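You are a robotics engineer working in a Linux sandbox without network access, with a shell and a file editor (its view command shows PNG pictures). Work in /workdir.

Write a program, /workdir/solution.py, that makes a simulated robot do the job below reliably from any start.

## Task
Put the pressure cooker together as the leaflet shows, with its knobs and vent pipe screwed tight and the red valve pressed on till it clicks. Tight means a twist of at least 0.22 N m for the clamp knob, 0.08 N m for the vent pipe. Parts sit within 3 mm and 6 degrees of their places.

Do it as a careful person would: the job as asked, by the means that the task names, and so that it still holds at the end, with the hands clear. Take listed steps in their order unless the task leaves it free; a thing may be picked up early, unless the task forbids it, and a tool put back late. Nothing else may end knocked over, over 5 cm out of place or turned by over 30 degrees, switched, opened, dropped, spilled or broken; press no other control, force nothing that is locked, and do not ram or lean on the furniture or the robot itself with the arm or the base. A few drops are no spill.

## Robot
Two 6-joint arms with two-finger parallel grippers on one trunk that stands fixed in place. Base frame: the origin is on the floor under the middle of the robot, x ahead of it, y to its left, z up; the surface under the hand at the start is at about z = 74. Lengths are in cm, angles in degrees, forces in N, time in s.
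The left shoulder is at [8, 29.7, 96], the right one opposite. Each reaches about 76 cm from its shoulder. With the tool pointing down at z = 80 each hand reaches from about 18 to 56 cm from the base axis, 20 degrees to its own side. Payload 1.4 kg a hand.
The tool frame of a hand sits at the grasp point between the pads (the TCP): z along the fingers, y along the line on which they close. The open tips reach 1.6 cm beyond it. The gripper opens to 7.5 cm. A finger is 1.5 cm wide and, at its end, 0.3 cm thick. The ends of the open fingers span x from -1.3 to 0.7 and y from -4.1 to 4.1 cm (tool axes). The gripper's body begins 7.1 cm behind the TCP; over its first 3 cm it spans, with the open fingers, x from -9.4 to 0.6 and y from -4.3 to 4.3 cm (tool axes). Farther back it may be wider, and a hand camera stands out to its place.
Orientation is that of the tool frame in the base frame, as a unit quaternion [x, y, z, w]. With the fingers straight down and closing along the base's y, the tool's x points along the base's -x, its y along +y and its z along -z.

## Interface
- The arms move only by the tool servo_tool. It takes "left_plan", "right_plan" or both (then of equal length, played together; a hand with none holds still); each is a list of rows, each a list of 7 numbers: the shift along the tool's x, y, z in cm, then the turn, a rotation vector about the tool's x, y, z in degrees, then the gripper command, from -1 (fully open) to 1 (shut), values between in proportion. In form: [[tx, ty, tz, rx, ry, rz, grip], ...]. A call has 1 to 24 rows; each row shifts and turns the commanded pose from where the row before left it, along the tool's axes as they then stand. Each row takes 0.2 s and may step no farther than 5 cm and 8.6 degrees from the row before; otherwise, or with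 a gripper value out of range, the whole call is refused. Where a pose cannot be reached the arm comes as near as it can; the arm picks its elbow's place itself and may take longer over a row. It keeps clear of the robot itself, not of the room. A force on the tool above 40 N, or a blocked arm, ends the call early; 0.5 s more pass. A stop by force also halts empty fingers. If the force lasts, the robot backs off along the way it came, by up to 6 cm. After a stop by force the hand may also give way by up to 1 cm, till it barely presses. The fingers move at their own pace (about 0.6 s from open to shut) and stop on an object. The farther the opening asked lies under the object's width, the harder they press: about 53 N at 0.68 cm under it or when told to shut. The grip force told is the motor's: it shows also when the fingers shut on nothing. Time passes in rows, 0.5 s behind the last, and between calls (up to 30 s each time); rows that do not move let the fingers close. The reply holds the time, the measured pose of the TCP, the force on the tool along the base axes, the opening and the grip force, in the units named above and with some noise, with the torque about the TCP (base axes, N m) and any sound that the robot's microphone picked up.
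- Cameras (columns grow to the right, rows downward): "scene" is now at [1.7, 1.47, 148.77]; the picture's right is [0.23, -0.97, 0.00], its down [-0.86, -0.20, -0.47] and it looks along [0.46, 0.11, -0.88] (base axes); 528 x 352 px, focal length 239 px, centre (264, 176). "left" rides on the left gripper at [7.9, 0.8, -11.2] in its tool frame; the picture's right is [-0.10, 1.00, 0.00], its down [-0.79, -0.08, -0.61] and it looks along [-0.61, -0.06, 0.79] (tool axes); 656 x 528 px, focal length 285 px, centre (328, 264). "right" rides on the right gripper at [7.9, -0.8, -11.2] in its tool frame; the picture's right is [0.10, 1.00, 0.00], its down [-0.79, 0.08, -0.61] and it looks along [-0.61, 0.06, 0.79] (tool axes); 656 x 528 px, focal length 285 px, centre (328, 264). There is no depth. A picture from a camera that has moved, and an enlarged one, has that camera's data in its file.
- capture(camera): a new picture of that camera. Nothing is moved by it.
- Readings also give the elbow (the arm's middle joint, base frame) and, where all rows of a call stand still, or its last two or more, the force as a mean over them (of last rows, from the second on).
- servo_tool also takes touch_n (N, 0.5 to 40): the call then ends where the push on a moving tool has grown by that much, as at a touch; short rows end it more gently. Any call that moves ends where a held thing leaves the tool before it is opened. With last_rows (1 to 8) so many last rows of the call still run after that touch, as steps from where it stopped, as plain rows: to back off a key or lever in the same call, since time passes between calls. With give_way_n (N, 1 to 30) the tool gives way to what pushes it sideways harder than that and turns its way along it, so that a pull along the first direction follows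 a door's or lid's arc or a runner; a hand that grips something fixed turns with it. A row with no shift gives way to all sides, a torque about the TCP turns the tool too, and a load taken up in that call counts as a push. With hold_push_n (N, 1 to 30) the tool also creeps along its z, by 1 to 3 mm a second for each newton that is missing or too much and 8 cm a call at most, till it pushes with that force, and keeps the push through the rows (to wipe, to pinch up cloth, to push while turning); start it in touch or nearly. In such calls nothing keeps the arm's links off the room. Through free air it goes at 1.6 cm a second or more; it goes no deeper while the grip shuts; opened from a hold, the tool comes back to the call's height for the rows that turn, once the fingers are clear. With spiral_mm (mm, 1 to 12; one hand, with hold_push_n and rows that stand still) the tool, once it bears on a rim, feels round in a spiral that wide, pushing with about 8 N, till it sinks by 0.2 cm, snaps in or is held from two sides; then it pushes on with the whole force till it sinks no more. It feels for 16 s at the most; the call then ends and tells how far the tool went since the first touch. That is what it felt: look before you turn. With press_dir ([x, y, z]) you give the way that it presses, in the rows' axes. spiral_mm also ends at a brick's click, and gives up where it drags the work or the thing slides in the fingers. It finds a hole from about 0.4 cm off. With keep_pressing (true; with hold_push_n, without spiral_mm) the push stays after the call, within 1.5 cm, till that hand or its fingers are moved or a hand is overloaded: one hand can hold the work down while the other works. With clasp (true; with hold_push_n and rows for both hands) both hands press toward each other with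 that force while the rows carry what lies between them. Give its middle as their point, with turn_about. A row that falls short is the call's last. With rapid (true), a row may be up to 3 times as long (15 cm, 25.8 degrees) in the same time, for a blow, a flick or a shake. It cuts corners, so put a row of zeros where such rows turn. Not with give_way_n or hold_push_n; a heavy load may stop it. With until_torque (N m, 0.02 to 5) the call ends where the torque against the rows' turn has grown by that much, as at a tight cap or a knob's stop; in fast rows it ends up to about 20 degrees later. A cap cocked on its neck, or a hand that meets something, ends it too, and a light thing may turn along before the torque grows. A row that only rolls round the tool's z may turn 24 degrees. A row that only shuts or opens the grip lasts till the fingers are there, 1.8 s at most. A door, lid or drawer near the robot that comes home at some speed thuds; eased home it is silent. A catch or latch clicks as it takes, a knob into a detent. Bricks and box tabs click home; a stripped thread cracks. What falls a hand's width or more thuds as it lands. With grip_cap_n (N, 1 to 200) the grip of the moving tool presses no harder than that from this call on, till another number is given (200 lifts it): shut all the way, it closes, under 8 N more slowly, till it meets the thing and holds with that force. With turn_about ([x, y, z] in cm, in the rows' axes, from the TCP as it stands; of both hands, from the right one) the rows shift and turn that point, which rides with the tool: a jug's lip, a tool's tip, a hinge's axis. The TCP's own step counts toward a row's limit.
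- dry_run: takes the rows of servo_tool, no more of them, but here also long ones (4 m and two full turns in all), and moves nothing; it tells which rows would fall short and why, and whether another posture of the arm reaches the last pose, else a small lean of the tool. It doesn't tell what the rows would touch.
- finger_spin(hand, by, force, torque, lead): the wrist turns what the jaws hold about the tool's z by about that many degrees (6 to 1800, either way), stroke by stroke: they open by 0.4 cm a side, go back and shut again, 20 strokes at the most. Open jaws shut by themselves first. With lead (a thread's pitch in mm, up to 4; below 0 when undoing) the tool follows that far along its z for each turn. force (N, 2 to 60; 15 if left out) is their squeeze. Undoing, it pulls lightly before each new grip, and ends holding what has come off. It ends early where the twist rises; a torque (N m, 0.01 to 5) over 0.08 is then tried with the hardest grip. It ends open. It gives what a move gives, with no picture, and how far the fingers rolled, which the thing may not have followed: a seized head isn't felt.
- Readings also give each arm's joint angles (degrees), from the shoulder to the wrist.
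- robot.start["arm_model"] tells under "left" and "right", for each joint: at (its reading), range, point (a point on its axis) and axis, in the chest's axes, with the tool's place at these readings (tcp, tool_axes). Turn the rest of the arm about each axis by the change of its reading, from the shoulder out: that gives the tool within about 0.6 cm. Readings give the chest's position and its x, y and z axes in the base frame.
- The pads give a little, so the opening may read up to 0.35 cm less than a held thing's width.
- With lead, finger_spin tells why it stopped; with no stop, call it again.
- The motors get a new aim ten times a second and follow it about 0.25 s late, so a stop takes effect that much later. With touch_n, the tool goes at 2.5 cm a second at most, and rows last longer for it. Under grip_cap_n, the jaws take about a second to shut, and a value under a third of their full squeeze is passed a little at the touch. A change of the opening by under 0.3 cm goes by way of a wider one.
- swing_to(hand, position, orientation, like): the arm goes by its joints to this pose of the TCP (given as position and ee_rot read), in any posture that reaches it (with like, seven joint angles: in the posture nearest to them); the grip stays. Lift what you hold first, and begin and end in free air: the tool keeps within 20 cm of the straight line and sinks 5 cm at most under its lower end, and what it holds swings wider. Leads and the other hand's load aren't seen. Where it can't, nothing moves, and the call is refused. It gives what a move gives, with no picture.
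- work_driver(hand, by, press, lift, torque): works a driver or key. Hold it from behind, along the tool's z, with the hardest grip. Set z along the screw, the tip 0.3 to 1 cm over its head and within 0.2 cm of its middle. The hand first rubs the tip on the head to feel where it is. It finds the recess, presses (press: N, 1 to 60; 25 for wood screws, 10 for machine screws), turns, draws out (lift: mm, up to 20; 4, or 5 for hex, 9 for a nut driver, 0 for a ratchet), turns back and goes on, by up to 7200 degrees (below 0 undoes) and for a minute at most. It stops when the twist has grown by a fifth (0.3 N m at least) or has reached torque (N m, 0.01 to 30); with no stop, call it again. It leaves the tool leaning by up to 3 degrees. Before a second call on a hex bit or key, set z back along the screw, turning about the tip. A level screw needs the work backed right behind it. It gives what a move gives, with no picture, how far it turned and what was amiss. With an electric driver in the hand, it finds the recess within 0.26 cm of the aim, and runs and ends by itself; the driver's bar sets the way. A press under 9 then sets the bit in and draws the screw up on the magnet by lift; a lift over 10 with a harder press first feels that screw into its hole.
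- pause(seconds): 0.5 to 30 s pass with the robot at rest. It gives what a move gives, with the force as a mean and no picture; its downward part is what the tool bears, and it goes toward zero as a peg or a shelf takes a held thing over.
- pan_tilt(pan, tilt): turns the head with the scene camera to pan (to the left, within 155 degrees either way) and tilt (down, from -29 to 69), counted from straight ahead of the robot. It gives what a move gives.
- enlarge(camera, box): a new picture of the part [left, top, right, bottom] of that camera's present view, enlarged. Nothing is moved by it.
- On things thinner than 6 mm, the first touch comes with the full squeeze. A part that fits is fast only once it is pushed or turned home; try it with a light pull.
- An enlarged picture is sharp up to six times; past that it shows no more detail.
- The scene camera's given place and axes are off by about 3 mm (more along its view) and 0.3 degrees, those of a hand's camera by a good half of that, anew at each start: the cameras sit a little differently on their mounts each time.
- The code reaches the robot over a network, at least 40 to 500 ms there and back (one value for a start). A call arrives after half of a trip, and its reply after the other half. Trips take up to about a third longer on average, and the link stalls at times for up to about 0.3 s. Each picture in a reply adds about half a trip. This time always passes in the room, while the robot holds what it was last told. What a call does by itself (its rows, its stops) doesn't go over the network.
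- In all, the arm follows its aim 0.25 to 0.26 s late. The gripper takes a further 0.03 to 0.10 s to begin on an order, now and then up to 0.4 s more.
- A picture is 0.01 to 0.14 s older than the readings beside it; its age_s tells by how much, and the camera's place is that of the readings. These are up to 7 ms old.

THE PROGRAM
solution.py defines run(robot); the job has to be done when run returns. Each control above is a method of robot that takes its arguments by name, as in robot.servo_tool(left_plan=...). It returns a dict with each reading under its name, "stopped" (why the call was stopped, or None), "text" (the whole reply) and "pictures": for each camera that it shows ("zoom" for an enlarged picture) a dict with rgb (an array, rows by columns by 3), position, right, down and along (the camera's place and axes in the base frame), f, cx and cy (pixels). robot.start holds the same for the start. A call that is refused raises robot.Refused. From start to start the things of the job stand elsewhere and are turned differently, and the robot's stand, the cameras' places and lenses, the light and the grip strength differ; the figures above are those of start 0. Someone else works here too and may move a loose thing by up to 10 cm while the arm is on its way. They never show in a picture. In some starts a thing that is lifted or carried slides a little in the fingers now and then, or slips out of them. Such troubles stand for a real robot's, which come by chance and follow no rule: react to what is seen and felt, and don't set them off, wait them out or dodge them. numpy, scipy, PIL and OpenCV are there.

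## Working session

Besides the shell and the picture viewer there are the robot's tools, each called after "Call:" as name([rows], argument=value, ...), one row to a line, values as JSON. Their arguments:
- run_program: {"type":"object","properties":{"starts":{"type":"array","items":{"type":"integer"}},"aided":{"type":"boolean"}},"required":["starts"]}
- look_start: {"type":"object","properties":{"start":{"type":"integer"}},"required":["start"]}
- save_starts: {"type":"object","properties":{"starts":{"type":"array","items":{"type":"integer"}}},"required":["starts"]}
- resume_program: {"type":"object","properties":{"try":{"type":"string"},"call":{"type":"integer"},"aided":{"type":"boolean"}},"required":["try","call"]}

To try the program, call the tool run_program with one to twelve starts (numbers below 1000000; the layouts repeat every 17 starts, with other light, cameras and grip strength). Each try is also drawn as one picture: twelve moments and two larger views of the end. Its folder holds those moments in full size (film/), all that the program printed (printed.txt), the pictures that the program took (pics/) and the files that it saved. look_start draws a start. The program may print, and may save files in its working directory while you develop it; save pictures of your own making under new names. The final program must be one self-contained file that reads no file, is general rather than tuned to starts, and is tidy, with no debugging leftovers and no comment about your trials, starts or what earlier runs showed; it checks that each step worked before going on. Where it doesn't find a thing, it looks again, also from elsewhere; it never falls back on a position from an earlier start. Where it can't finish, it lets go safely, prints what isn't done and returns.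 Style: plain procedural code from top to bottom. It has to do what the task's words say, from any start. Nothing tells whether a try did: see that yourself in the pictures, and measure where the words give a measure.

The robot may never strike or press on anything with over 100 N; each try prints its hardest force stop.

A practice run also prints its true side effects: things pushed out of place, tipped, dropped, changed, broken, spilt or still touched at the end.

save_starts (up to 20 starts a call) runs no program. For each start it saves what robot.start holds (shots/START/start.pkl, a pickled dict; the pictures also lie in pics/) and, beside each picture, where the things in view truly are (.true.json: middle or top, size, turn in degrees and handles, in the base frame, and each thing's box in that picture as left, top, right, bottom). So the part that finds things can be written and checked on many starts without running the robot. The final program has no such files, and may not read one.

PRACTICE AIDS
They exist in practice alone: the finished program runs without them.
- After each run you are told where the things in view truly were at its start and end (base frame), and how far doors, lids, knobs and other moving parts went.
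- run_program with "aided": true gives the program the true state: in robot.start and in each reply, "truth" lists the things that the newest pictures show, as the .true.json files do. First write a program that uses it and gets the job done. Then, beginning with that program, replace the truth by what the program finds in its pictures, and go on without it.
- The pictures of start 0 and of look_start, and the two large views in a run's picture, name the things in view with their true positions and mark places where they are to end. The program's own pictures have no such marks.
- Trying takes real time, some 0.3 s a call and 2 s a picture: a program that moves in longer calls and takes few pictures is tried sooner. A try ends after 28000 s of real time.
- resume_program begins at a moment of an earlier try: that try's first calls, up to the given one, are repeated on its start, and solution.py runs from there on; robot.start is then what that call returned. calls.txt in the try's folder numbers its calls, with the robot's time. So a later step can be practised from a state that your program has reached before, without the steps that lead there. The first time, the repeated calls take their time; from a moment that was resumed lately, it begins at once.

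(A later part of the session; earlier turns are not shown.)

```bash
cd /workdir && cat src/c_vision.py src/d_arm.py
```

```text
# ---------------------------------------------------------------- pictures and edge fitting

def make_view(picture):
    """A picture with its camera's pose (x right, y down, z along the view)."""
    axes = np.array([picture["right"], picture["down"], picture["along"]], float).T
    rgb = np.ascontiguousarray(picture["rgb"])
    return SimpleNamespace(
        rgb=rgb, pose=pose(picture["position"], Rotation.from_matrix(axes).as_matrix()),
        f=float(picture["f"]), centre=np.array([picture["cx"], picture["cy"]], float),
        size=np.array(rgb.shape[1::-1]), hidden=np.zeros(rgb.shape[:2], np.uint8), fine=False,
        smooth=cv2.GaussianBlur(rgb.astype(np.float32) + 12, (0, 0), 0.8))


def project(view, points):
    local = apply(inv(view.pose), points)
    return view.centre + view.f * local[..., :2] / np.maximum(local[..., 2:], 0.05)


def rays(view, pixels):
    flat = (np.asarray(pixels, float) - view.centre) / view.f
    return np.concatenate([flat, np.ones(flat.shape[:-1] + (1,))], -1) @ view.pose[:3, :3].T


def on_level(view, pixels, z):
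    eye, way = view.pose[:3, 3], rays(view, pixels)
    return eye + way * (z - eye[2]) / np.minimum(way[..., 2:], -1e-3)


def sample(image, pixels):
    """Interpolated values at an array (rows, columns, 2) of picture points."""
    at = (pixels - 0.5).astype(np.float32)
    return cv2.remap(image, at[..., 0], at[..., 1], cv2.INTER_LINEAR,
                     borderMode=cv2.BORDER_REPLICATE)


def in_sight(view, points):
    pixels = project(view, points)
    inside = np.all((pixels > 3) & (pixels < view.size - 3), axis=-1)
    column, row = np.moveaxis(np.clip(pixels, 0, view.size - 1).astype(int), -1, 0)
    return inside & (view.hidden[row, column] == 0)


def line_points(a, b, spacing):
    count = int(np.clip(norm(b - a) / spacing, 2, 200))
    return a + (np.arange(count)[:, None] + 0.5) / count * (b - a), np.tile((b - a) / count, (count, 1))


def outline(shape, eye, spacing):
    """A shape's edges and contours as seen from `eye`, in its frame: points, and steps between."""
    pieces = []
    for x, y, radius, z in shape.circles:
        count = int(np.clip(6.3 * radius / spacing, 16, 200))
        a = np.arange(count) * 2 * np.pi / count
        pieces.append((np.c_[x + radius * np.cos(a), y + radius * np.sin(a), 0 * a + z],
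                       np.c_[-np.sin(a), np.cos(a), 0 * a] * 2 * np.pi * radius / count))
    for x, y, radius, low, high in shape.walls:
        away = np.hypot(eye[0] - x, eye[1] - y)
        if away > radius * 1.05:
            for side in SIDES:
                angle = heading(eye - [x, y, 0]) + side * np.degrees(np.arccos(radius / away))
                foot = np.array([x, y, 0]) + radius * toward(angle)
                pieces.append(line_points(foot + low * UP, foot + high * UP, spacing))
    for a, b in shape.lines:
        pieces.append(line_points(np.array(a, float), np.array(b, float), spacing))
    for middle, half, rounding in shape.blocks:
        for k, first, second in np.ndindex(3, 2, 2):
            signs = np.roll([0, 2 * first - 1, 2 * second - 1], k)
            centre, way = middle + signs * (half - rounding), np.eye(3)[k]
            if np.prod((signs * (eye - centre))[signs != 0]) < 0:
                out = unit(np.cross(way, eye - centre))
                centre = centre + rounding * out * np.sign(out @ signs)
                reach = way * (half[k] - rounding)
                pieces.append(line_points(centre - reach, centre + reach, spacing))
    return np.vstack([p[0] for p in pieces]), np.vstack([p[1] for p in pieces])


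def covered(shape, points, eye):
    """Which points (in the shape's frame) the shape hides from `eye`."""
    way = eye - points
    start = 0.12 / np.linalg.norm(way, axis=1)[:, None]
    x, y, r0, z0, r1, z1 = shape.cones.T
    px, py, pz = points[:, :1] - x, points[:, 1:2] - y, points[:, 2:]
    dx, dy, dz = way[:, :1], way[:, 1:2], way[:, 2:]
    slope = (r1 - r0) / (z1 - z0)
    radius, growth = r0 + slope * (pz - z0) - 0.015, slope * dz
    a = dx * dx + dy * dy - growth * growth + 1e-12
    b = px * dx + py * dy - radius * growth
    root = b * b - a * (px * px + py * py - radius * radius)
    hit = np.zeros(len(points), bool)
    for sign in (-1, 1):
        t = (-b + sign * np.sqrt(np.maximum(root, 0))) / a
        part = (pz + t * dz - z0) / (z1 - z0)
        hit |= ((root > 0) & (t > start) & (t < 1) & (part >= 0) & (part <= 1)).any(1)
    for middle, half, rounding in shape.blocks + shape.plates:
        ends = [(middle + s * (half - 0.02 - 0.4 * rounding) - points) / (way + 1e-12) for s in (-1, 1)]
        enter, leave = np.minimum(*ends).max(1), np.maximum(*ends).min(1)
        hit |= (enter < leave) & (leave > start[:, 0]) & (enter < 1)
    return hit


def visible_edges(view, thing, things, pixels_apart=5.0):
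    """The points and directions, in the room, of the thing's edges that the view shows."""
    eye = view.pose[:3, 3]
    spacing = 0.6 * pixels_apart * max(norm(thing.pose[:3, 3] - eye), 10) / view.f
    points, steps = outline(thing.shape, apply(inv(thing.pose), eye), spacing)
    points, steps = apply(thing.pose, points), steps @ thing.pose[:3, :3].T
    lengths = np.linalg.norm(project(view, points + steps) - project(view, points), axis=1)
    marks = np.floor(np.cumsum(np.minimum(lengths / pixels_apart, 1)))
    keep = (np.diff(marks, prepend=0) > 0) & in_sight(view, points)
    points, ways, keep = points[keep], unit(steps[keep]), keep[keep]
    sight = unit(points - eye)
    for other in things:
        offset = other.pose[:3, 3] - eye
        near = keep & (offset @ offset - (sight @ offset) ** 2 < other.shape.size ** 2)
        if near.any() and other.kind != "board":
            back = inv(other.pose)
            keep[near] = ~covered(other.shape, apply(back, points[near]), apply(back, eye))
    return points[keep], ways[keep]


def tinted(kind, colours):
    """From 0 to 1: how far these colours may be those of a thing of that kind."""
    weights, least = TINTS[kind]
    return np.clip((np.log(colours) @ np.float32(weights) - least) / 0.12 + 0.5, 0, 1)


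def edge_candidates(view, thing, points, ways, reach):
    """Looks across each model edge; gives its normal, and the offsets and strengths of edges.

    For a coloured thing only edges with its colour on its own side count, and for a steel one none
    that border on the red ring.
    """
    pixels = project(view, points)
    along = unit(project(view, points + 0.01 * ways) - pixels)
    normal = np.c_[-along[:, 1], along[:, 0]]
    core = apply(inv(thing.pose), points) * [1, 1, 0]
    core = apply(thing.pose, unit(core) * RING_RADIUS * (thing.kind == "ring") + thing.shape.middle)
    inward = project(view, points + 0.01 * (core - points)) - pixels
    normal *= np.where((normal * inward).sum(1) < 0, -1, 1)[:, None]
    step = 0.5 if reach < 8 else 1.0
    offsets = np.arange(-int(reach / step) - 2, int(reach / step) + 5) * step
    line = pixels[:, None] + offsets[None, :, None] * normal[:, None]
    profile = sum(sample(view.smooth, line + k * along[:, None]) for k in (-1.5, 0, 1.5)) / 3
    slope = np.linalg.norm(profile[:, 2:-2] - profile[:, :-4], axis=2) / (2 * step)
    before, here, after = slope[:, :-2], slope[:, 1:-1], slope[:, 2:]
    peak = (here >= before) & (here > after)
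    bend = np.where(peak, before - 2 * here + after, -1e9)
    strength = peak * np.clip((here / profile[:, 2:-4].mean(2) - 0.03) / 0.12, 0, 1)
    inner, outer = profile[:, 6:] if step < 1 else profile[:, 4:-2], profile[:, :-6]
    if thing.kind in TINTS:
        strength = strength * tinted(thing.kind, inner)
    elif thing.kind in ("pot", "lid", "basket"):
        strength = strength * (1 - np.maximum(tinted("ring", inner), tinted("ring", outer)))
    return normal, offsets[2:-4] + 0.5 * step * (before - after) / bend, strength


def freedom(members, shift, turn, axes=None, about=None):
    """Lets views and things move together, with these spreads along and about the axes."""
    axes = np.eye(3) if axes is None else axes[:3, :3]
    basis = np.zeros((6, 6))
    basis[:3, :3], basis[3:, 3:] = axes * np.asarray(shift), axes * np.radians(turn)
    about = members[0].pose[:3, 3] if about is None else about
    return SimpleNamespace(members=members, basis=basis, about=np.array(about, float))


def edge_term(view, thing, things, freedoms, spread):
    """The edge candidates of a thing in a view, and how the freedoms move its edges there."""
    points, ways = visible_edges(view, thing, things, max(5.0, spread))
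    if len(points) == 0:
        return thing, np.zeros((0, 6 * len(freedoms))), np.zeros((0, 1)), np.zeros((0, 1))
    normal, offset, strength = edge_candidates(view, thing, points, ways, max(3, 2.3 * spread))
    local = apply(inv(view.pose), points)
    pull = np.c_[normal, -(normal * local[:, :2]).sum(1) / local[:, 2]]
    pull = (pull * view.f / local[:, 2:]) @ view.pose[:3, :3].T
    jacobian = np.zeros((len(points), 6 * len(freedoms)))
    for k, f in enumerate(freedoms):
        sign = any(m is thing for m in f.members) - any(m is view for m in f.members)
        if sign:
            jacobian[:, 6 * k:6 * k + 6] = sign * np.c_[pull, np.cross(points - f.about, pull)] @ f.basis
    return thing, jacobian, offset, strength


def displace(freedoms, amounts):
    for f, amount in zip(freedoms, amounts.reshape(-1, 6)):
        twist = f.basis @ amount
        for member in f.members:
            member.pose = shifted(turned(member.pose, np.degrees(twist[3:]), f.about), twist[:3])
        f.about = f.about + twist[:3]


def fit_edges(views, things, freedoms, blur, others=(), start=None):
    """Moves things and views within their freedoms till the models' edges meet the pictures'.

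    `blur` lists how far (pixels) each round looks.  Each thing gets `score`, the share of its
    visible edges that the pictures bear out, and `seen`, their number.  Gives the fit's merit
    and the covariance left in the freedoms.
    """
    size = 6 * len(freedoms)
    total = np.zeros(size) if start is None else start.copy()
    displace(freedoms, total)
    for spread in blur:
        terms = []
        for view in views:
            if spread < 4 or not view.fine:
                terms += [edge_term(view, thing, [*things, *others], freedoms, spread) for thing in things]
        step = np.zeros(size)
        for _ in range(6):
            stiffness, force = np.eye(size), -(total + step)
            for thing in things:
                thing.score, thing.seen = 0.0, 0
            for thing, jacobian, offset, strength in terms:
                miss = offset - (jacobian @ step)[:, None]
                weight = strength * np.exp(-0.5 * (miss / spread) ** 2)
                support = weight.sum(1)
                trust = support / (support + 0.15)
                gain = trust * 0.4 / spread ** 2
                stiffness += jacobian.T @ (jacobian * gain[:, None])
                force += jacobian.T @ (gain * (weight * miss).sum(1) / (support + 1e-9))
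                thing.score += trust.sum()
                thing.seen += len(trust)
            step += np.linalg.solve(stiffness, force)
        total += step
        displace(freedoms, step)
    for thing in things:
        thing.score /= max(thing.seen, 1)
    return sum(t.score * t.seen for t in things) - 0.5 * total @ total, inv(stiffness)


# ---------------------------------------------------------------- the arms

UPPER_ARM, FOREARM, FOREARM_BEND, WRIST_LINK = 26.4, 25.23, 13.75, 7.38
WRIST_TO_TCP = np.array([4.38, 0.0, 16.65])
# Spread of the unknown differences between where a hand is read and where it is: joint offsets,
# sag, tilt and shift of the arm's foot, shift of the tool, and a part that each move renews.
ERROR_SPREAD = np.array([1, 1.5, 2, 1.5, 1.5, 3.5] + [0.8] * 3 + [0.5] * 2 + [0.55] * 3
                        + [0.15] * 3 + [0.1] * 3 + [0.35] * 3)


class Unfinished(Exception):
    """The job cannot go on."""


class Upset(Exception):
    """Something is not as it was thought to be; it is worth another look and another try."""


def camera_mount(picture, tool):
    """Where a hand's camera sits in the tool frame, made out from how it sees the open fingers."""
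    view, fingers = make_view(picture), Thing("fingers", tool)
    given = view.pose
    fit_edges([view], [fingers], [freedom([view], [0.2] * 3, [0.2] * 3)], (7, 5, 3.5, 2.5, 1.8, 1.3))
    return inv(tool) @ (view.pose if fingers.score > 0.7 else given)


def make_arm(start, side):
    model = start["arm_model"][side]
    chest = np.array(start["chest position"])
    foot = chest + [*model["point"][0][:2], model["point"][1][2]]
    tool = pose(start[f"{side}_position"], Rotation.from_quat(start[f"{side}_ee_rot"]).as_matrix())
    return SimpleNamespace(side=side, sign=1 if side == "left" else -1, foot=foot,
                           camera=camera_mount(start["pictures"][side], tool),
                           error=np.zeros(len(ERROR_SPREAD)), spread=np.diag(ERROR_SPREAD ** 2),
                           aim=tool, droop=np.zeros(6), grip=-1.0, held=None, hold=None, taken_at=None)


def joints_for(arm, T):
    """Joint angles for a tool pose, and the slack (about cm) to the nearest limit of reach."""
    wrist = T[:3, 3] - T[:3, :3] @ WRIST_TO_TCP - arm.foot
    swing = heading(wrist)
    M = rot([0, 0, -swing]) @ T[:3, :3]
    pitch = np.arctan2(M[0, 2], M[2, 2]) % (2 * np.pi)
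    out = np.hypot(wrist[0], wrist[1]) - 2 - WRIST_LINK * np.sin(pitch)
    up = wrist[2] - WRIST_LINK * np.cos(pitch)
    span = np.hypot(out, up)
    bend = np.arccos(np.clip((span ** 2 - UPPER_ARM ** 2 - FOREARM ** 2)
                             / (2 * UPPER_ARM * FOREARM), -1, 1))
    shoulder = np.arctan2(out, up) - np.arctan2(FOREARM * np.sin(bend),
                                                UPPER_ARM + FOREARM * np.cos(bend))
    shoulder, elbow = np.degrees(shoulder), np.degrees(bend) + FOREARM_BEND
    q = np.array([swing, shoulder, elbow, np.degrees(pitch) - shoulder - elbow,
                  -np.degrees(np.arcsin(np.clip(M[1, 2], -1, 1))),
                  np.degrees(np.arctan2(M[1, 0], M[1, 1]))])
    free = min(110 - abs(q[0]), 88 + q[1], 170 - q[2], 88 - abs(q[3]), 88 - abs(q[4]), 118 - abs(q[5]))
    return q, min(UPPER_ARM + FOREARM - span, free / 4)


def chain(arm, q):
    """The tool pose at these joint angles, with a point and the axis of each joint."""
    base = rot([0, 0, q[0]])
    points = [arm.foot, arm.foot + 2 * base[:, 0]]
    for length, angle in ((UPPER_ARM, q[1]), (FOREARM, q[1] + q[2] - FOREARM_BEND),
                          (WRIST_LINK, sum(q[1:4]))):
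        points.append(points[-1] + length * (base @ rot([0, angle, 0]))[:, 2])
    wrist = base @ rot([0, sum(q[1:4]), 0]) @ rot([q[4], 0, 0])
    R = wrist @ rot([0, 0, q[5]])
    axes = np.array([UP, base[:, 1], base[:, 1], base[:, 1], wrist[:, 0], R[:, 2]])
    return pose(points[-1] + R @ WRIST_TO_TCP, R), np.array(points + points[-1:]), axes


def error_terms(arm, T):
    """How each unknown of the arm's error shifts (cm) and turns (radians) the tool at T."""
    _, points, axes = chain(arm, joints_for(arm, T)[0])
    points, axes = np.vstack([points, arm.foot, arm.foot]), np.vstack([axes, np.eye(3)[:2]])
    turns = np.radians(np.c_[np.cross(axes, T[:3, 3] - points), axes].T)
    levers = (np.cross(T[:3, 3] - 12 * T[:3, 2] - points, -UP) * axes).sum(1) / 40
    shifts = np.eye(6)[:, :3]
    return np.hstack([turns[:, :6], (turns * levers)[:, 1:4], turns[:, 6:], shifts,
                      shifts @ T[:3, :3], shifts, np.radians(np.eye(6)[:, 3:])])


def corrected(arm, T, sign=1):
    """The true pose for a read one; with sign -1, the reading for a true pose."""
    return twisted(T, sign * error_terms(arm, T) @ arm.error)


def reading(job, arm, name):
    return np.array(job.now[f"{arm.side}_{name}"], float)


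def read_pose(job, arm):
    return pose(reading(job, arm, "position"), Rotation.from_quat(reading(job, arm, "ee_rot")).as_matrix())


def hand_pose(job, arm):
    return corrected(arm, read_pose(job, arm))


def gap_of(job, arm):
    return float(reading(job, arm, "finger_gap"))


def rows_through(poses, grip, step):
    """Rows that lead through the poses in steps of at most `step` cm and 8.2 degrees."""
    rows = []
    for A, B in zip(poses, poses[1:]):
        count = max(1, int(np.ceil(max(norm(B[:3, 3] - A[:3, 3]) / step,
                                       norm(rotvec(B @ inv(A))) / min(8.2, 4 * step)))))
        for k in range(count):
            change = inv(blend(A, B, k / count)) @ blend(A, B, (k + 1) / count)
            rows.append([*map(float, change[:3, 3]), *map(float, rotvec(change)), float(grip)])
    return rows


def play(job, arm, rows, **options):
    """Runs rows and keeps track of the commanded pose; gives the reason of an early stop, or None."""
    before = read_pose(job, arm)
    for first in range(0, len(rows), 24):
        job.now = job.robot.servo_tool(**{f"{arm.side}_plan": rows[first:first + 24]}, **options)
        job.heard += [line for line in job.now["text"].splitlines() if line.startswith("heard")]
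        dev_call(job, arm, rows[first:first + 24])  # DEV
        for row in rows[first:first + 24]:
            arm.aim = arm.aim @ pose(row[:3], rot(row[3:6]))
        if job.now["stopped"] or "out of reach" in job.now["text"] or "hold_push_n" in options:
            arm.aim = twisted(read_pose(job, arm), arm.droop)
        if job.now["stopped"]:
            break
    change = twist_between(before, read_pose(job, arm))
    kept = np.exp(-norm(change[:3]) / 15 - 1.5 * norm(change[3:]) - 0.1)
    fade = np.r_[np.ones(len(ERROR_SPREAD) - 6), np.full(6, kept)]
    arm.error = arm.error * fade
    arm.spread = arm.spread * np.outer(fade, fade) + np.diag((1 - fade ** 2) * ERROR_SPREAD ** 2)
    if arm.held:
        arm.held.pose = hand_pose(job, arm) @ arm.hold
    return job.now["stopped"]


def move(job, arm, targets, step=3.0, dwell=0, **options):
    """Commands the hand through true poses, in straight lines, then to rest for `dwell` rows."""
    poses = [arm.aim] + [twisted(corrected(arm, T, -1), arm.droop) for T in targets]
    rows = rows_through(poses, arm.grip, step) + [[0, 0, 0, 0, 0, 0, arm.grip]] * dwell
    return play(job, arm, rows, **options)


def learn_droop(job, arm):
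    """In free air: takes up by how much the soft joints leave the hand off its command."""
    miss = twist_between(read_pose(job, arm), arm.aim) - arm.droop
    arm.droop = arm.droop + miss * np.interp(norm(miss[:3]), (0.2, 0.6), (0.6, 0.9))


def settle(job, arm, target, within=0.12, tries=4, **options):
    """Moves through free air to a true pose and works off what the joints' friction leaves."""
    for _ in range(tries):
        stop = move(job, arm, [target], 1.5, **options)
        miss = twist_between(hand_pose(job, arm), target)
        there = norm(miss[:2]) < within and abs(miss[2]) < 1.5 * within and norm(miss[3:]) < 0.02
        if stop or there or "out of reach" in job.now["text"]:
            return stop
        learn_droop(job, arm)
    return None


def set_gap(job, arm, gap, **options):
    arm.grip = float(np.clip(1 - 2 * gap / FULL_GAP, -1, 1))
    play(job, arm, [[0, 0, 0, 0, 0, 0, arm.grip]], **options)


def room_for(job, balls, ignore=(), table=True):
    """The least distance from balls (x, y, z, radius) to the things, the table and the robot."""
    points, radii = balls[:, :3], balls[:, 3]
    beam = np.maximum(points[:, 0] - 15, points[:, 2] - 87)
    feet = np.hypot(points[:, 0] - 6, np.abs(points[:, 1]) - 30) - 6
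    least = (np.min([beam, feet] + [points[:, 2] - TABLE_Z] * table, axis=0) - radii).min()
    for thing in job.things.values():
        near = np.linalg.norm(points - thing.pose[:3, 3], axis=1) - radii < thing.shape.size + 4
        if near.any() and thing not in ignore:
            least = min(least, (distance_to(thing, points[near]) - radii[near]).min())
    return float(least)


def hand_room(job, T, gap, ignore=()):
    balls = hand_balls(gap)
    return room_for(job, np.c_[apply(T, balls[:, :3]), balls[:, 3]], ignore)


def thing_room(job, thing, T, ignore=()):
    skin = apply(T, thing.shape.skin)
    return room_for(job, np.c_[skin, np.zeros(len(skin))], [thing, *ignore])


def by_joints(arm, A, B):
    """Poses after A up to B along which the joints turn evenly, each one row apart or less."""
    qa, qb = joints_for(arm, A)[0], joints_for(arm, B)[0]
    coarse = [chain(arm, qa + t * (qb - qa))[0] for t in np.linspace(0, 1, 9)]
    rows = max(max(norm(Q[:3, 3] - P[:3, 3]) / 3.9, norm(rotvec(Q @ inv(P))) / 8)
               for P, Q in zip(coarse, coarse[1:]))
    count = int(8 * rows) + 1
    return [chain(arm, qa + (k + 1) / count * (qb - qa))[0] for k in range(count)]


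def raised(arm, T, z):
    """A pose at height z or more over T, drawn in and leaning as far as the reach asks."""
    T = shifted(T, max(0, z - T[2, 3]) * UP)
    outward = toward(heading(T[:3, 3] - arm.foot))
    for _ in range(12):
        if joints_for(arm, T)[1] > 0.5:
            break
        T = shifted(turned(T, 2 * np.cross(outward, UP)), -0.4 * outward)
    return T


def travel(job, arm, target):
    """Takes the hand through free air to a true pose, no higher than the things in the way ask."""
    start, gap = hand_pose(job, arm), gap_of(job, arm)
    load = [arm.held] if arm.held else []

    def room(T):
        return min([hand_room(job, T, gap, load)] + [thing_room(job, t, T @ arm.hold) for t in load])

    at_start, at_end = room(start), room(target)
    best = None
    for z in (0, 82, 85, 88, 91, 94, 97, 100, 104):
        stations = [start] + [raised(arm, T, z) for T in (start, target) if T[2, 3] < z] + [target]
        path = [T for A, B in zip(stations, stations[1:]) for T in by_joints(arm, A, B)]
        lack = 0.0
        for A, B in zip([start] + path, path):
            for T in (blend(A, B, 0.5), B):
                wanted = min(1.8, at_start + 0.25 * norm(T[:3, 3] - start[:3, 3]) - 0.2,
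                             at_end + 0.25 * norm(T[:3, 3] - target[:3, 3]) - 0.2)
                lack = max(lack, wanted - room(T))
        if best is None or lack < best[0]:
            best = (lack, path)
        if lack <= 0:
            break
    dev_note(job, "travel", target[:3, 3], "via", z, "lack", round(best[0], 2))  # DEV
    if move(job, arm, best[1], 4.2):
        raise Upset(f"the {arm.side} arm was stopped on its way: {job.now['stopped']}")
    learn_droop(job, arm)


def park(job, arm):
    """Takes an empty hand to its own side, out of the scene camera's way."""
    aside = tool_pose(arm.foot + [6, 25 * arm.sign, 5], 76 * arm.sign, 0)
    if norm(hand_pose(job, arm)[:3, 3] - aside[:3, 3]) > 4:
        travel(job, arm, aside)
```

```bash
cd /workdir && cat src/e_look.py src/e_search.py
```

```text
# ---------------------------------------------------------------- looking

LEAST_SCORE = 0.58
FULL_BLUR = (10, 7, 5, 3.5, 2.5, 1.8, 1.3)


def enlarged(job, camera, view, points, margin=1.15):
    """An enlarged picture of the camera's present view that holds the points."""
    pixels = project(view, points)
    middle = (pixels.min(0) + pixels.max(0)) / 2
    half = view.size * np.clip(margin * (np.ptp(pixels, axis=0) / view.size).max(), 1 / 6, 1) / 2
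    middle = np.clip(middle, half, view.size - half)
    box = [int(round(v)) for v in (*(middle - half), *(middle + half))]
    zoom = make_view(job.robot.enlarge(camera=camera, box=box)["pictures"]["zoom"])
    dev_count(job)  # DEV
    zoom.pose = view.pose.copy()
    return zoom


def hide(view, points, grow=0.0):
    hull = cv2.convexHull(np.clip(project(view, points), -1e4, 1e4).astype(np.int32))
    cv2.fillConvexPoly(view.hidden, hull, 1)
    cv2.polylines(view.hidden, [hull], True, 1, max(1, int(2 * grow)))


def hide_hand(view, tool, gap, grow):
    body = [(x, y, z) for x in (-9.4, 0.7) for y in (-6.5, 6.5) for z in (-5.7, -11)]
    for corners in [body] + [finger_points(gap, side) for side in SIDES]:
        hide(view, apply(tool, corners), grow)


def hide_arms(job, view):
    """Masks both arms in a view of the scene camera."""
    ball = unit(np.array(list(np.ndindex(3, 3, 3))) - 1.0)
    for arm in job.arms.values():
        tool = hand_pose(job, arm)
        joints = chain(arm, joints_for(arm, tool)[0])[1]
        links = [(joints[1], joints[2], 7), (joints[2], joints[3], 5.5), (joints[3], joints[4], 4.5),
                 (joints[4], apply(tool, (-4.4, 0, -9)), 4),
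                 (apply(tool, (0, 0, -13)), apply(tool, (8.6, 0, -12.2)), 3)]
        for a, b, radius in links:
            hide(view, np.vstack([a + radius * ball, b + radius * ball]))
        hide_hand(view, tool, gap_of(job, arm), 0.003 * view.f)


def scene_view(job, points):
    view = enlarged(job, "scene", job.scene, points)
    hide_arms(job, view)
    return view


def hand_views(job, arm, close_up=None):
    """The hand camera's picture, and an enlarged one of some points, with the hand masked."""
    job.now = {**job.now, **job.robot.capture(camera=arm.side)}
    dev_count(job)  # DEV
    views = [make_view(job.now["pictures"][arm.side])]
    tool = hand_pose(job, arm)
    views[0].pose = tool @ arm.camera
    if close_up is not None:
        views.append(enlarged(job, arm.side, views[0], close_up))
        views[1].fine = True
    for view in views:
        hide_hand(view, tool, gap_of(job, arm), 0.006 * view.f)
    return views


def around(thing, extra=1.0):
    """The corners of a box round a thing, for an enlarged picture."""
    skin = apply(thing.pose, thing.shape.skin)
    return np.array([np.where(corner, skin.max(0) + extra, skin.min(0) - extra)
                     for corner in np.ndindex(2, 2, 2)])


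def riders(job, thing):
    """A thing and all that is mounted on it."""
    return [thing] + [t for other in job.things.values() if other.on is thing for t in riders(job, other)]


def middle_of(thing):
    return apply(thing.pose, thing.shape.middle)


def own_freedom(job, arm, thing):
    """The ways in which a thing may lie otherwise than it is thought to."""
    if thing is arm.held:
        tool = thing.pose @ inv(arm.hold)
        swivel = np.array([10, 15, 10] if thing.kind == "ring" else [4, 15, 4])
        return freedom([thing], np.array([1, 0.3, 1]) * thing.doubt + 0.02, swivel * thing.doubt + 0.2,
                       tool, apply(tool, PAD))
    if thing.kind in SMALL_KINDS:
        rise, turns = 0.6, (12, 12, 12)
    else:
        rise, turns = (0.05, (0, 0, 5)) if thing.kind == "pot" else (0.6, (4, 4, 5))
    return freedom(riders(job, thing), np.array([1, 1, rise]) * thing.doubt, np.array(turns) * thing.doubt,
                   about=middle_of(thing))


def borne_out(group):
    seen = sum(t.seen for t in group)
    return seen > 15 and sum(t.score * t.seen for t in group) > LEAST_SCORE * seen


def look(job, arm, wanted, close_up=None, overhead=None, also=()):
    """Looks from the hand and refines the arm's error and the poses of the wanted things.

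    `close_up` and `overhead` are points to take in with an enlarged picture of the hand's camera
    and of the scene camera; `also` are further things to refine.  Nothing is changed unless the
    pictures bear out all the wanted things; tells whether they do.
    """
    own = hand_views(job, arm, close_up)
    views = own + ([] if overhead is None else [scene_view(job, overhead)])
    tool = own[0].pose @ inv(arm.camera)
    if arm.held:
        arm.held.pose = tool @ arm.hold
    everything = [t for t in job.things.values() if t.found]
    free = [*wanted, *also] + [arm.held] * (arm.held is not None and arm.held not in wanted)
    things = [t for t in everything if t.kind == "board" or any(t in riders(job, f) for f in free)
              or (t.doubt < 0.3 and in_sight(own[0], apply(t.pose, t.shape.skin)).mean() > 0.2)]
    others = [t for t in everything if t not in things]
    terms = error_terms(arm, tool)
    basis = np.linalg.cholesky(terms @ arm.spread @ terms.T + np.diag([1e-4] * 3 + [1e-7] * 3))
    carried = own + [t for t in things if t is arm.held]

    def freedoms():
        return ([SimpleNamespace(members=carried, basis=basis, about=tool[:3, 3])]
                + [own_freedom(job, arm, t) for t in free])

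    before = [m.pose for m in views + everything]  # DEV
    found, posterior = best_fit(views, things, others, freedoms, [riders(job, t) for t in wanted] or [things])
    dev_look(job, arm, views, things, before, everything, found)  # DEV
    if not found:
        return False
    true_tool = own[0].pose @ inv(arm.camera)
    gain = arm.spread @ terms.T @ inv(basis @ basis.T)
    arm.error = arm.error + gain @ twist_between(tool, true_tool)
    arm.spread = arm.spread - gain @ basis @ (np.eye(6) - posterior[:6, :6]) @ basis.T @ gain.T
    for thing in wanted:
        thing.doubt = min(thing.doubt, 0.08)
    if arm.held:
        arm.hold = inv(true_tool) @ arm.held.pose
    return True


def best_fit(views, things, others, freedoms, groups, most=12):
    """Fits from several starting points till two agree; keeps the best if it bears out the groups."""
    members = views + things
    before = [m.pose for m in members]
    random = np.random.RandomState(0)
    fits = []
    while len(fits) < most:
        for member, was in zip(members, before):
            member.pose = was
        ways = freedoms()
        start = random.randn(6 * len(ways)) * (len(fits) > 1) * 0.8
        blur = FULL_BLUR[3:] if len(fits) == 1 else (14,) * (len(fits) > 5) + FULL_BLUR
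        merit, posterior = fit_edges(views, things, ways, blur, others, start)
        fits.append(SimpleNamespace(
            merit=merit, posterior=posterior, found=all(map(borne_out, groups)),
            poses=[m.pose for m in members], scores=[(t.score, t.seen) for t in things]))
        fits.sort(key=lambda fit: -fit.merit)
        if len(fits) > 1 and fits[0].found and fits[1].merit > 0.985 * fits[0].merit:
            break
    DEV.fit = (len(fits), fits[0].poses)  # DEV
    for member, where in zip(members, fits[0].poses if fits[0].found else before):
        member.pose = where
    for thing, (score, seen) in zip(things, fits[0].scores):
        thing.score, thing.seen = score, seen
    return fits[0].found, fits[0].posterior


# ---------------------------------------------------------------- finding the things

PARTS = {"pot": "pot", "basket": "basket", "ring": "ring", "lid": "lid", "left knob": "knob",
         "right knob": "knob", "vent pipe": "vent", "valve": "valve", "weight": "weight"}
NOWHERE = pose()
# The circle that gives a large thing away (radius, height over its foot).
CIRCLES = dict(pot=(9.07, 9.84), basket=(7.1, 4.8), ring=(8.6, 0.8), lid=(8.84, 1.1))
# The tilts at which a small thing can come to rest, and the height of its colour's middle.
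RESTING_TILTS = dict(knob=(0, 180, 50, 90), vent=(0, 90), valve=(0, 180, 90), weight=(0, 180, 90))
COLOUR_HEIGHTS = dict(knob=1.6, vent=1.1, valve=0.9, weight=2.1)
# Handles (x, y, z, radius) that are not to be taken for small parts.
BLACK_PARTS = dict(pot=[(0, s * 10.6, HANDLE_Z, 3.3) for s in SIDES], lid=[(0, 0, 4.3, 2.3)], basket=[(0, 0, 6.8, 1.8)])
SURE_SCORE = 0.72
MAP_SCALE = 5


def level_grid(low, high, z):
    x, y = np.meshgrid(*(np.arange(a, b, 1 / MAP_SCALE) for a, b in zip(low, high)), indexing="ij")
    return np.dstack([x, y, 0 * x + z])


def table_grid(job, z):
    """Points at height z over the board and the table round it."""
    middle = job.things["board"].pose[:2, 3]
    return level_grid(middle - BOARD_HALF - [TABLE_MARGIN + 1, 4], middle + BOARD_HALF + [2, 24], z)


def from_above(views, grid):
    """The colours in which the views show the grid's points, and which of them they show."""
    colours, shown = np.ones(grid.shape, np.float32), np.zeros(grid.shape[:2], bool)
    for view in views:
        seen = in_sight(view, grid)
        colours[seen] = sample(view.smooth, project(view, grid))[seen]
        shown |= seen
    return colours, shown


def peaks(response, grid, count, apart):
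    """The highest points of a map, some way apart, as (height, place)."""
    response, found = response.copy(), []
    for _ in range(count):
        at = np.unravel_index(response.argmax(), response.shape)
        found.append((response[at], grid[at]))
        response[np.linalg.norm(grid - grid[at], axis=2) < apart] = -1
    return found


def find_board(view):
    grid = level_grid((15, -80), (105, 80), BOARD_Z)
    colours, shown = from_above([view], grid)
    teal = cv2.morphologyEx(np.uint8(shown & (tinted("board", colours) > 0.5)), cv2.MORPH_OPEN, np.ones((7, 7)))
    count, labels, stats, _ = cv2.connectedComponentsWithStats(teal)
    if count < 2:
        return None
    largest = 1 + stats[1:, cv2.CC_STAT_AREA].argmax()
    middle, size, angle = cv2.minAreaRect(np.float32(grid[labels == largest][:, :2]))
    if np.abs(np.sort(size) - 2 * BOARD_HALF).max() > 4:
        return None
    return Thing("board", level_pose([*middle, BOARD_Z], wrap(angle, 90)))


def true_up(views, things):
    """Corrects the scene camera's place by the known sizes and heights of the things."""
    ways = [freedom([thing], [0.7, 0.7, 0.01], [0.01, 0.01, 1]) for thing in things]
    fit_edges(views, things, [freedom(views, [0.3, 0.3, 0.5], [0.3] * 3, views[0].pose), *ways], FULL_BLUR[2:])


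def edge_field(colours):
    """For each pixel a complex number: an edge's strength (under 1) at twice its normal's angle."""
    slope = cv2.Sobel(np.log(colours), -1, 0, 1) + 1j * cv2.Sobel(np.log(colours), -1, 1, 0)
    field = (slope ** 2).sum(2)
    return field / (np.abs(field) + 0.5)


def circle_places(job, views, radius, z, count=3):
    """Where level circles of that radius at height z show best."""
    grid = table_grid(job, z)
    colours, shown = from_above(views, grid)
    field = edge_field(colours) * cv2.erode(np.uint8(shown), np.ones((3, 3)))
    offsets = level_grid((-radius - 1,) * 2, (radius + 1,) * 2, 0) @ [1, 1j, 0]
    ring = np.exp(-((np.abs(offsets) - radius) / 0.25) ** 2) * (offsets / (np.abs(offsets) + 1e-9)) ** 2
    response = sum(cv2.filter2D(np.float32(part(field)), -1, np.float32(part(ring)), borderType=cv2.BORDER_CONSTANT)
                   for part in (np.real, np.imag))
    return [place for _, place in peaks(response, grid, count, 2)]


def put(job, thing, where):
    """Takes note of a thing's new pose, and of those of the things mounted on it."""
    change = where @ inv(thing.pose)
    for rider in riders(job, thing):
        rider.pose = change @ rider.pose


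def evidence(group):
    return sum((t.score - 0.45) * t.seen for t in group)


def best_of(job, views, thing, guesses, spreads, blur=FULL_BLUR):
    """Fits a thing from each guess and leaves it at the best; gives the evidence for that."""
    group = riders(job, thing)
    others = [t for t in job.things.values() if t not in group]
    fits = []
    for guess in guesses:
        put(job, thing, guess)
        fit_edges(views, group, [freedom(group, *spreads, about=middle_of(thing))], blur, others)
        fits.append((evidence(group), thing.pose, [(t.score, t.seen) for t in group]))
    merit, where, scores = max(fits, key=lambda fit: fit[0])
    if len(guesses) > 9: DEV.rival = merit - max([f[0] for f in fits if angle_between(f[1][:3, 2], where[:3, 2]) > 30] + [0])  # DEV
    put(job, thing, where)
    for member, (score, seen) in zip(group, scores):
        member.score, member.seen = score, seen
    return merit


def brassiness(view, lid, side):
    stud = apply(lid.pose, [[(side * PIN_X, 0, z) for z in (2.7, 2.9, 3.1, 3.3)]])
    return np.log(sample(view.smooth, project(view, stud))).mean((0, 1)) @ TINTS["vent"][0]


def find_large(job, views, closer, thing):
    """Seeks a large thing by its rim, then its turn by its lugs; tells whether it was found."""
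    radius, height = CIRCLES[thing.kind]
    was, loose, lugged = thing.pose, thing.kind != "pot", thing.kind in ("pot", "lid")
    spreads = ([0.4, 0.4, 0.01 + 0.2 * loose], [0.01 + 2 * loose] * 2 + [3])
    levels = [(BOARD_Z, SLAT_Z)[:1 + (thing.kind == "ring")]]
    if thing.lifted:
        levels.append([BOARD_Z + SEATS[thing.kind][1][2, 3]])
    for group in levels:
        guesses = [level_pose([*place[:2], level], heading(was[:3, 0]))
                   for level in group for place in circle_places(job, views, radius, level + height)]
        best_of(job, views, thing, guesses, spreads, FULL_BLUR[2:])
        close = [closer(around(thing, 1 + 2 * lugged))]
        if lugged:
            best_of(job, close, thing, [turned(thing.pose, a * UP) for a in range(-90, 90, 6)], spreads, (7, 4, 2.5))
        best_of(job, close, thing, [thing.pose], spreads, FULL_BLUR[3:])
        if thing.kind == "lid" and brassiness(close[0], thing, -1) > brassiness(close[0], thing, 1):
            put(job, thing, thing.pose @ level_pose((0, 0, 0), 180))
        if borne_out(riders(job, thing)):
            return True
    put(job, thing, was)
    return False


def over_board(job, point, inset=0.0):
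    return np.all(np.abs(apply(inv(job.things["board"].pose), point)[..., :2]) < BOARD_HALF - inset, axis=-1)


def come_to_rest(job, thing, way):
    """Slides a thing along a line of sight, from above, till it lies on what is under it."""
    thing.pose = shifted(thing.pose, way * (95 - thing.pose[2, 3]) / way[2])
    beside = [t for t in job.things.values() if t.kind in SMALL_KINDS]
    for _ in range(40):
        below = [] if over_board(job, middle_of(thing)) else [job.things["board"]]
        thing.pose = shifted(thing.pose, way * min(thing_room(job, thing, thing.pose, beside + below), 3))


def slid_onto_edges(view, field, thing, reach):
    """The thing's pose, shifted across the view by up to `reach` cm to where its edges show best."""
    points, ways = visible_edges(view, thing, [thing])
    pixels = project(view, points)
    along = unit(project(view, points + 0.01 * ways) - pixels) @ [1j, 1]
    scale = view.f / apply(inv(view.pose), middle_of(thing))[2]
    steps = np.linspace(-reach, reach, 41) * scale
    shifts = np.dstack(np.meshgrid(steps, steps)).reshape(-1, 1, 2)
    column, row = np.moveaxis(np.clip(pixels + shifts, 0, view.size - 1).astype(int), -1, 0)
    best = shifts[np.argmin((field[row, column] @ np.conj(along ** 2)).real), 0]
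    return shifted(thing.pose, view.pose[:3, :2] @ best / scale)


def make_out(job, view, thing, place):
    """Finds the resting pose that best suits a small thing which the view shows at a place."""
    coloured, field = COLOUR_HEIGHTS[thing.kind] * UP, edge_field(view.smooth)
    thing.pose = pose(place - coloured)
    come_to_rest(job, thing, unit(place - view.pose[:3, 3]))
    upright, guesses = thing.pose, []
    for tilt in RESTING_TILTS[thing.kind]:
        for angle in range(0, 360, 20 if tilt % 180 else 360):
            thing.pose = turned(upright, tilt * toward(angle), apply(upright, coloured))
            guesses.append(slid_onto_edges(view, field, thing, 1.3))
    best_of(job, [view], thing, guesses, ([0.3, 0.3, 0.05], [10] * 3), FULL_BLUR[3:])
    thing.rival = DEV.rival  # DEV
    come_to_rest(job, thing, unit(middle_of(thing) - view.pose[:3, 3]))
    return best_of(job, [view], thing, [thing.pose], ([0.3, 0.3, 0.05], [5] * 3), FULL_BLUR[4:])


def off_sight(eye, places, point):
    """How far the lines of sight to the places pass from a point."""
    return np.linalg.norm(np.cross(unit(places - eye), point - eye), axis=-1)


def small_places(job, views):
    """Places that have the size and colour of a small part, likeliest first, with those kinds."""
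    grid = table_grid(job, BOARD_Z + 0.8)
    colours, shown = from_above(views, grid)
    eye, plain = views[0].pose[:3, 3], np.ones(grid.shape[:2])
    for thing in job.things.values():
        if thing.kind != "board":
            back = inv(thing.pose)
            near = np.linalg.norm(grid - thing.pose[:3, 3], axis=2) < 2.5 * thing.shape.size
            hides = covered(thing.shape, apply(back, grid[near]), apply(back, eye))
            plain[near] *= np.where(hides, 0.4 * (thing.kind in BLACK_PARTS), 1)
        for *point, radius in BLACK_PARTS.get(thing.kind, ()):
            plain *= off_sight(eye, grid, apply(thing.pose, point)) > radius
    plain = cv2.erode(plain * shown, np.ones((3, 3)))
    teal, red = tinted("board", colours), tinted("valve", colours)
    brass = tinted("vent", colours) * (1 - red)
    shade = colours[..., 1] / np.median(colours[..., 1][shown & (teal > 0.5)])
    black = np.clip((0.95 - shade) / 0.5, 0, 1) * (1 - teal * (shade > 0.4)) * (1 - red) * (1 - brass)
    places = []
    for kinds, mask, radius in ((["valve"], red, 0.6), (["vent"], brass, 0.8), (["knob", "weight"], black, 1.1)):
        spot, field = (cv2.GaussianBlur(mask * plain, (0, 0), r * MAP_SCALE) for r in (radius, 2 * radius))
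        places += [(height, place, kinds) for height, place in peaks(spot - field, grid, 6, 2.5) if height > 0.08]
    return [place[1:] for place in sorted(places, key=lambda place: -place[0])]


def find_small(job, views, closer):
    """Seeks the small parts that are missing."""
    parts = [t for t in job.things.values() if t.kind in SMALL_KINDS]
    for place, kinds in small_places(job, views):
        missing = {t.kind: t for t in parts if not t.found and t.kind in kinds}
        if not missing or any(off_sight(views[0].pose[:3, 3], place, middle_of(t)) < 1.5 for t in parts):
            continue
        view = closer(np.array([place - 4, place + 4]))
        trials = [Thing(kind, pose()) for kind in kinds]
        merits = [make_out(job, view, trial, place) for trial in trials]
        best = trials[np.argmax(merits)]
        dev_found(job, view, place, trials, merits)  # DEV
        if best.kind in missing and best.score > SURE_SCORE and max(merits) > 10:
            missing[best.kind].pose, missing[best.kind].found = best.pose, True


def seek(job, views, closer):
    """Seeks all that is missing in the views; `closer` gives an enlarged view of some points."""
    for thing in job.things.values():
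        if not thing.found and thing.kind in CIRCLES:
            thing.found = find_large(job, views, closer, thing)
    if not all(t.found for t in job.things.values() if t.kind in SMALL_KINDS):
        find_small(job, views, closer)


def still_there(job, views, thing):
    """Whether the views show a thing about where it is thought to be."""
    was, small = thing.pose, thing.kind in SMALL_KINDS
    best_of(job, views, thing, [was], ([0.3, 0.3, 0.03], [1 + 4 * small] * 2 + [3]), FULL_BLUR[2:])
    there = borne_out(riders(job, thing)) and (thing.score > SURE_SCORE or not small)
    change = twist_between(was, thing.pose)
    if not there or (norm(change[:3]) < 0.5 and (small or abs(change[5]) < 0.03)):
        put(job, thing, was)
    return there


def viewpoints(arm):
    """Poses from which a hand's camera overlooks the table."""
    return [tool_pose([x, y * arm.sign, 102], yaw * arm.sign, lean)
            for x, y, yaw, lean in ((42, 22, -30, 25), (40, 42, 15, 15), (50, 14, -50, 25), (34, 8, -30, 5))]


def survey(job, needed):
    """Checks all loose things from above, and seeks the needed ones from the hands if that fails."""
    for arm in job.arms.values():
        park(job, arm)
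    middle = job.things["board"].pose[:3, 3]
    views = [scene_view(job, middle + np.array([(x, centre + y, z) for x, z in ((-22, 0), (17, 4)) for y in (-20, 20)]))
             for centre in (-29, 10, 49)]
    for thing in job.things.values():
        if thing.on is None and thing.kind != "board":
            thing.found = thing.found and still_there(job, views, thing)
            if not thing.found and thing.kind in SMALL_KINDS:
                thing.pose = NOWHERE
    seek(job, views, lambda points: scene_view(job, points))
    for arm in job.arms.values():
        for viewpoint in viewpoints(arm):
            if not all(thing.found for thing in needed):
                travel(job, arm, viewpoint)
                look(job, arm, [])
                own = hand_views(job, arm)
                seek(job, own, lambda points: enlarged(job, arm.side, own[0], points))
        park(job, arm)
    dev_survey(job, views)  # DEV
    return views


def get_bearings(job):
    """Finds the board and the parts, and sets the cameras and the arms right by them."""
    for arm in job.arms.values():
        park(job, arm)
    for pan, tilt in ((0, 56), (20, 50), (-20, 50), (0, 42)):
        job.now = job.robot.pan_tilt(pan=pan, tilt=tilt)
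        job.scene = make_view(job.robot.capture(camera="scene")["pictures"]["scene"])
        dev_count(job); dev_count(job)  # DEV
        hide_arms(job, job.scene)
        board = find_board(job.scene)
        if board:
            break
    else:
        raise Unfinished("the board is not to be seen")
    board.found = True
    job.things = {"board": board, **{name: Thing(kind, NOWHERE) for name, kind in PARTS.items()}}
    views = survey(job, [])
    true_up([job.scene, *views], [t for t in job.things.values() if t.found])
    for arm in job.arms.values():
        for viewpoint in viewpoints(arm):
            travel(job, arm, viewpoint)
            if look(job, arm, []):
                break
        park(job, arm)
```

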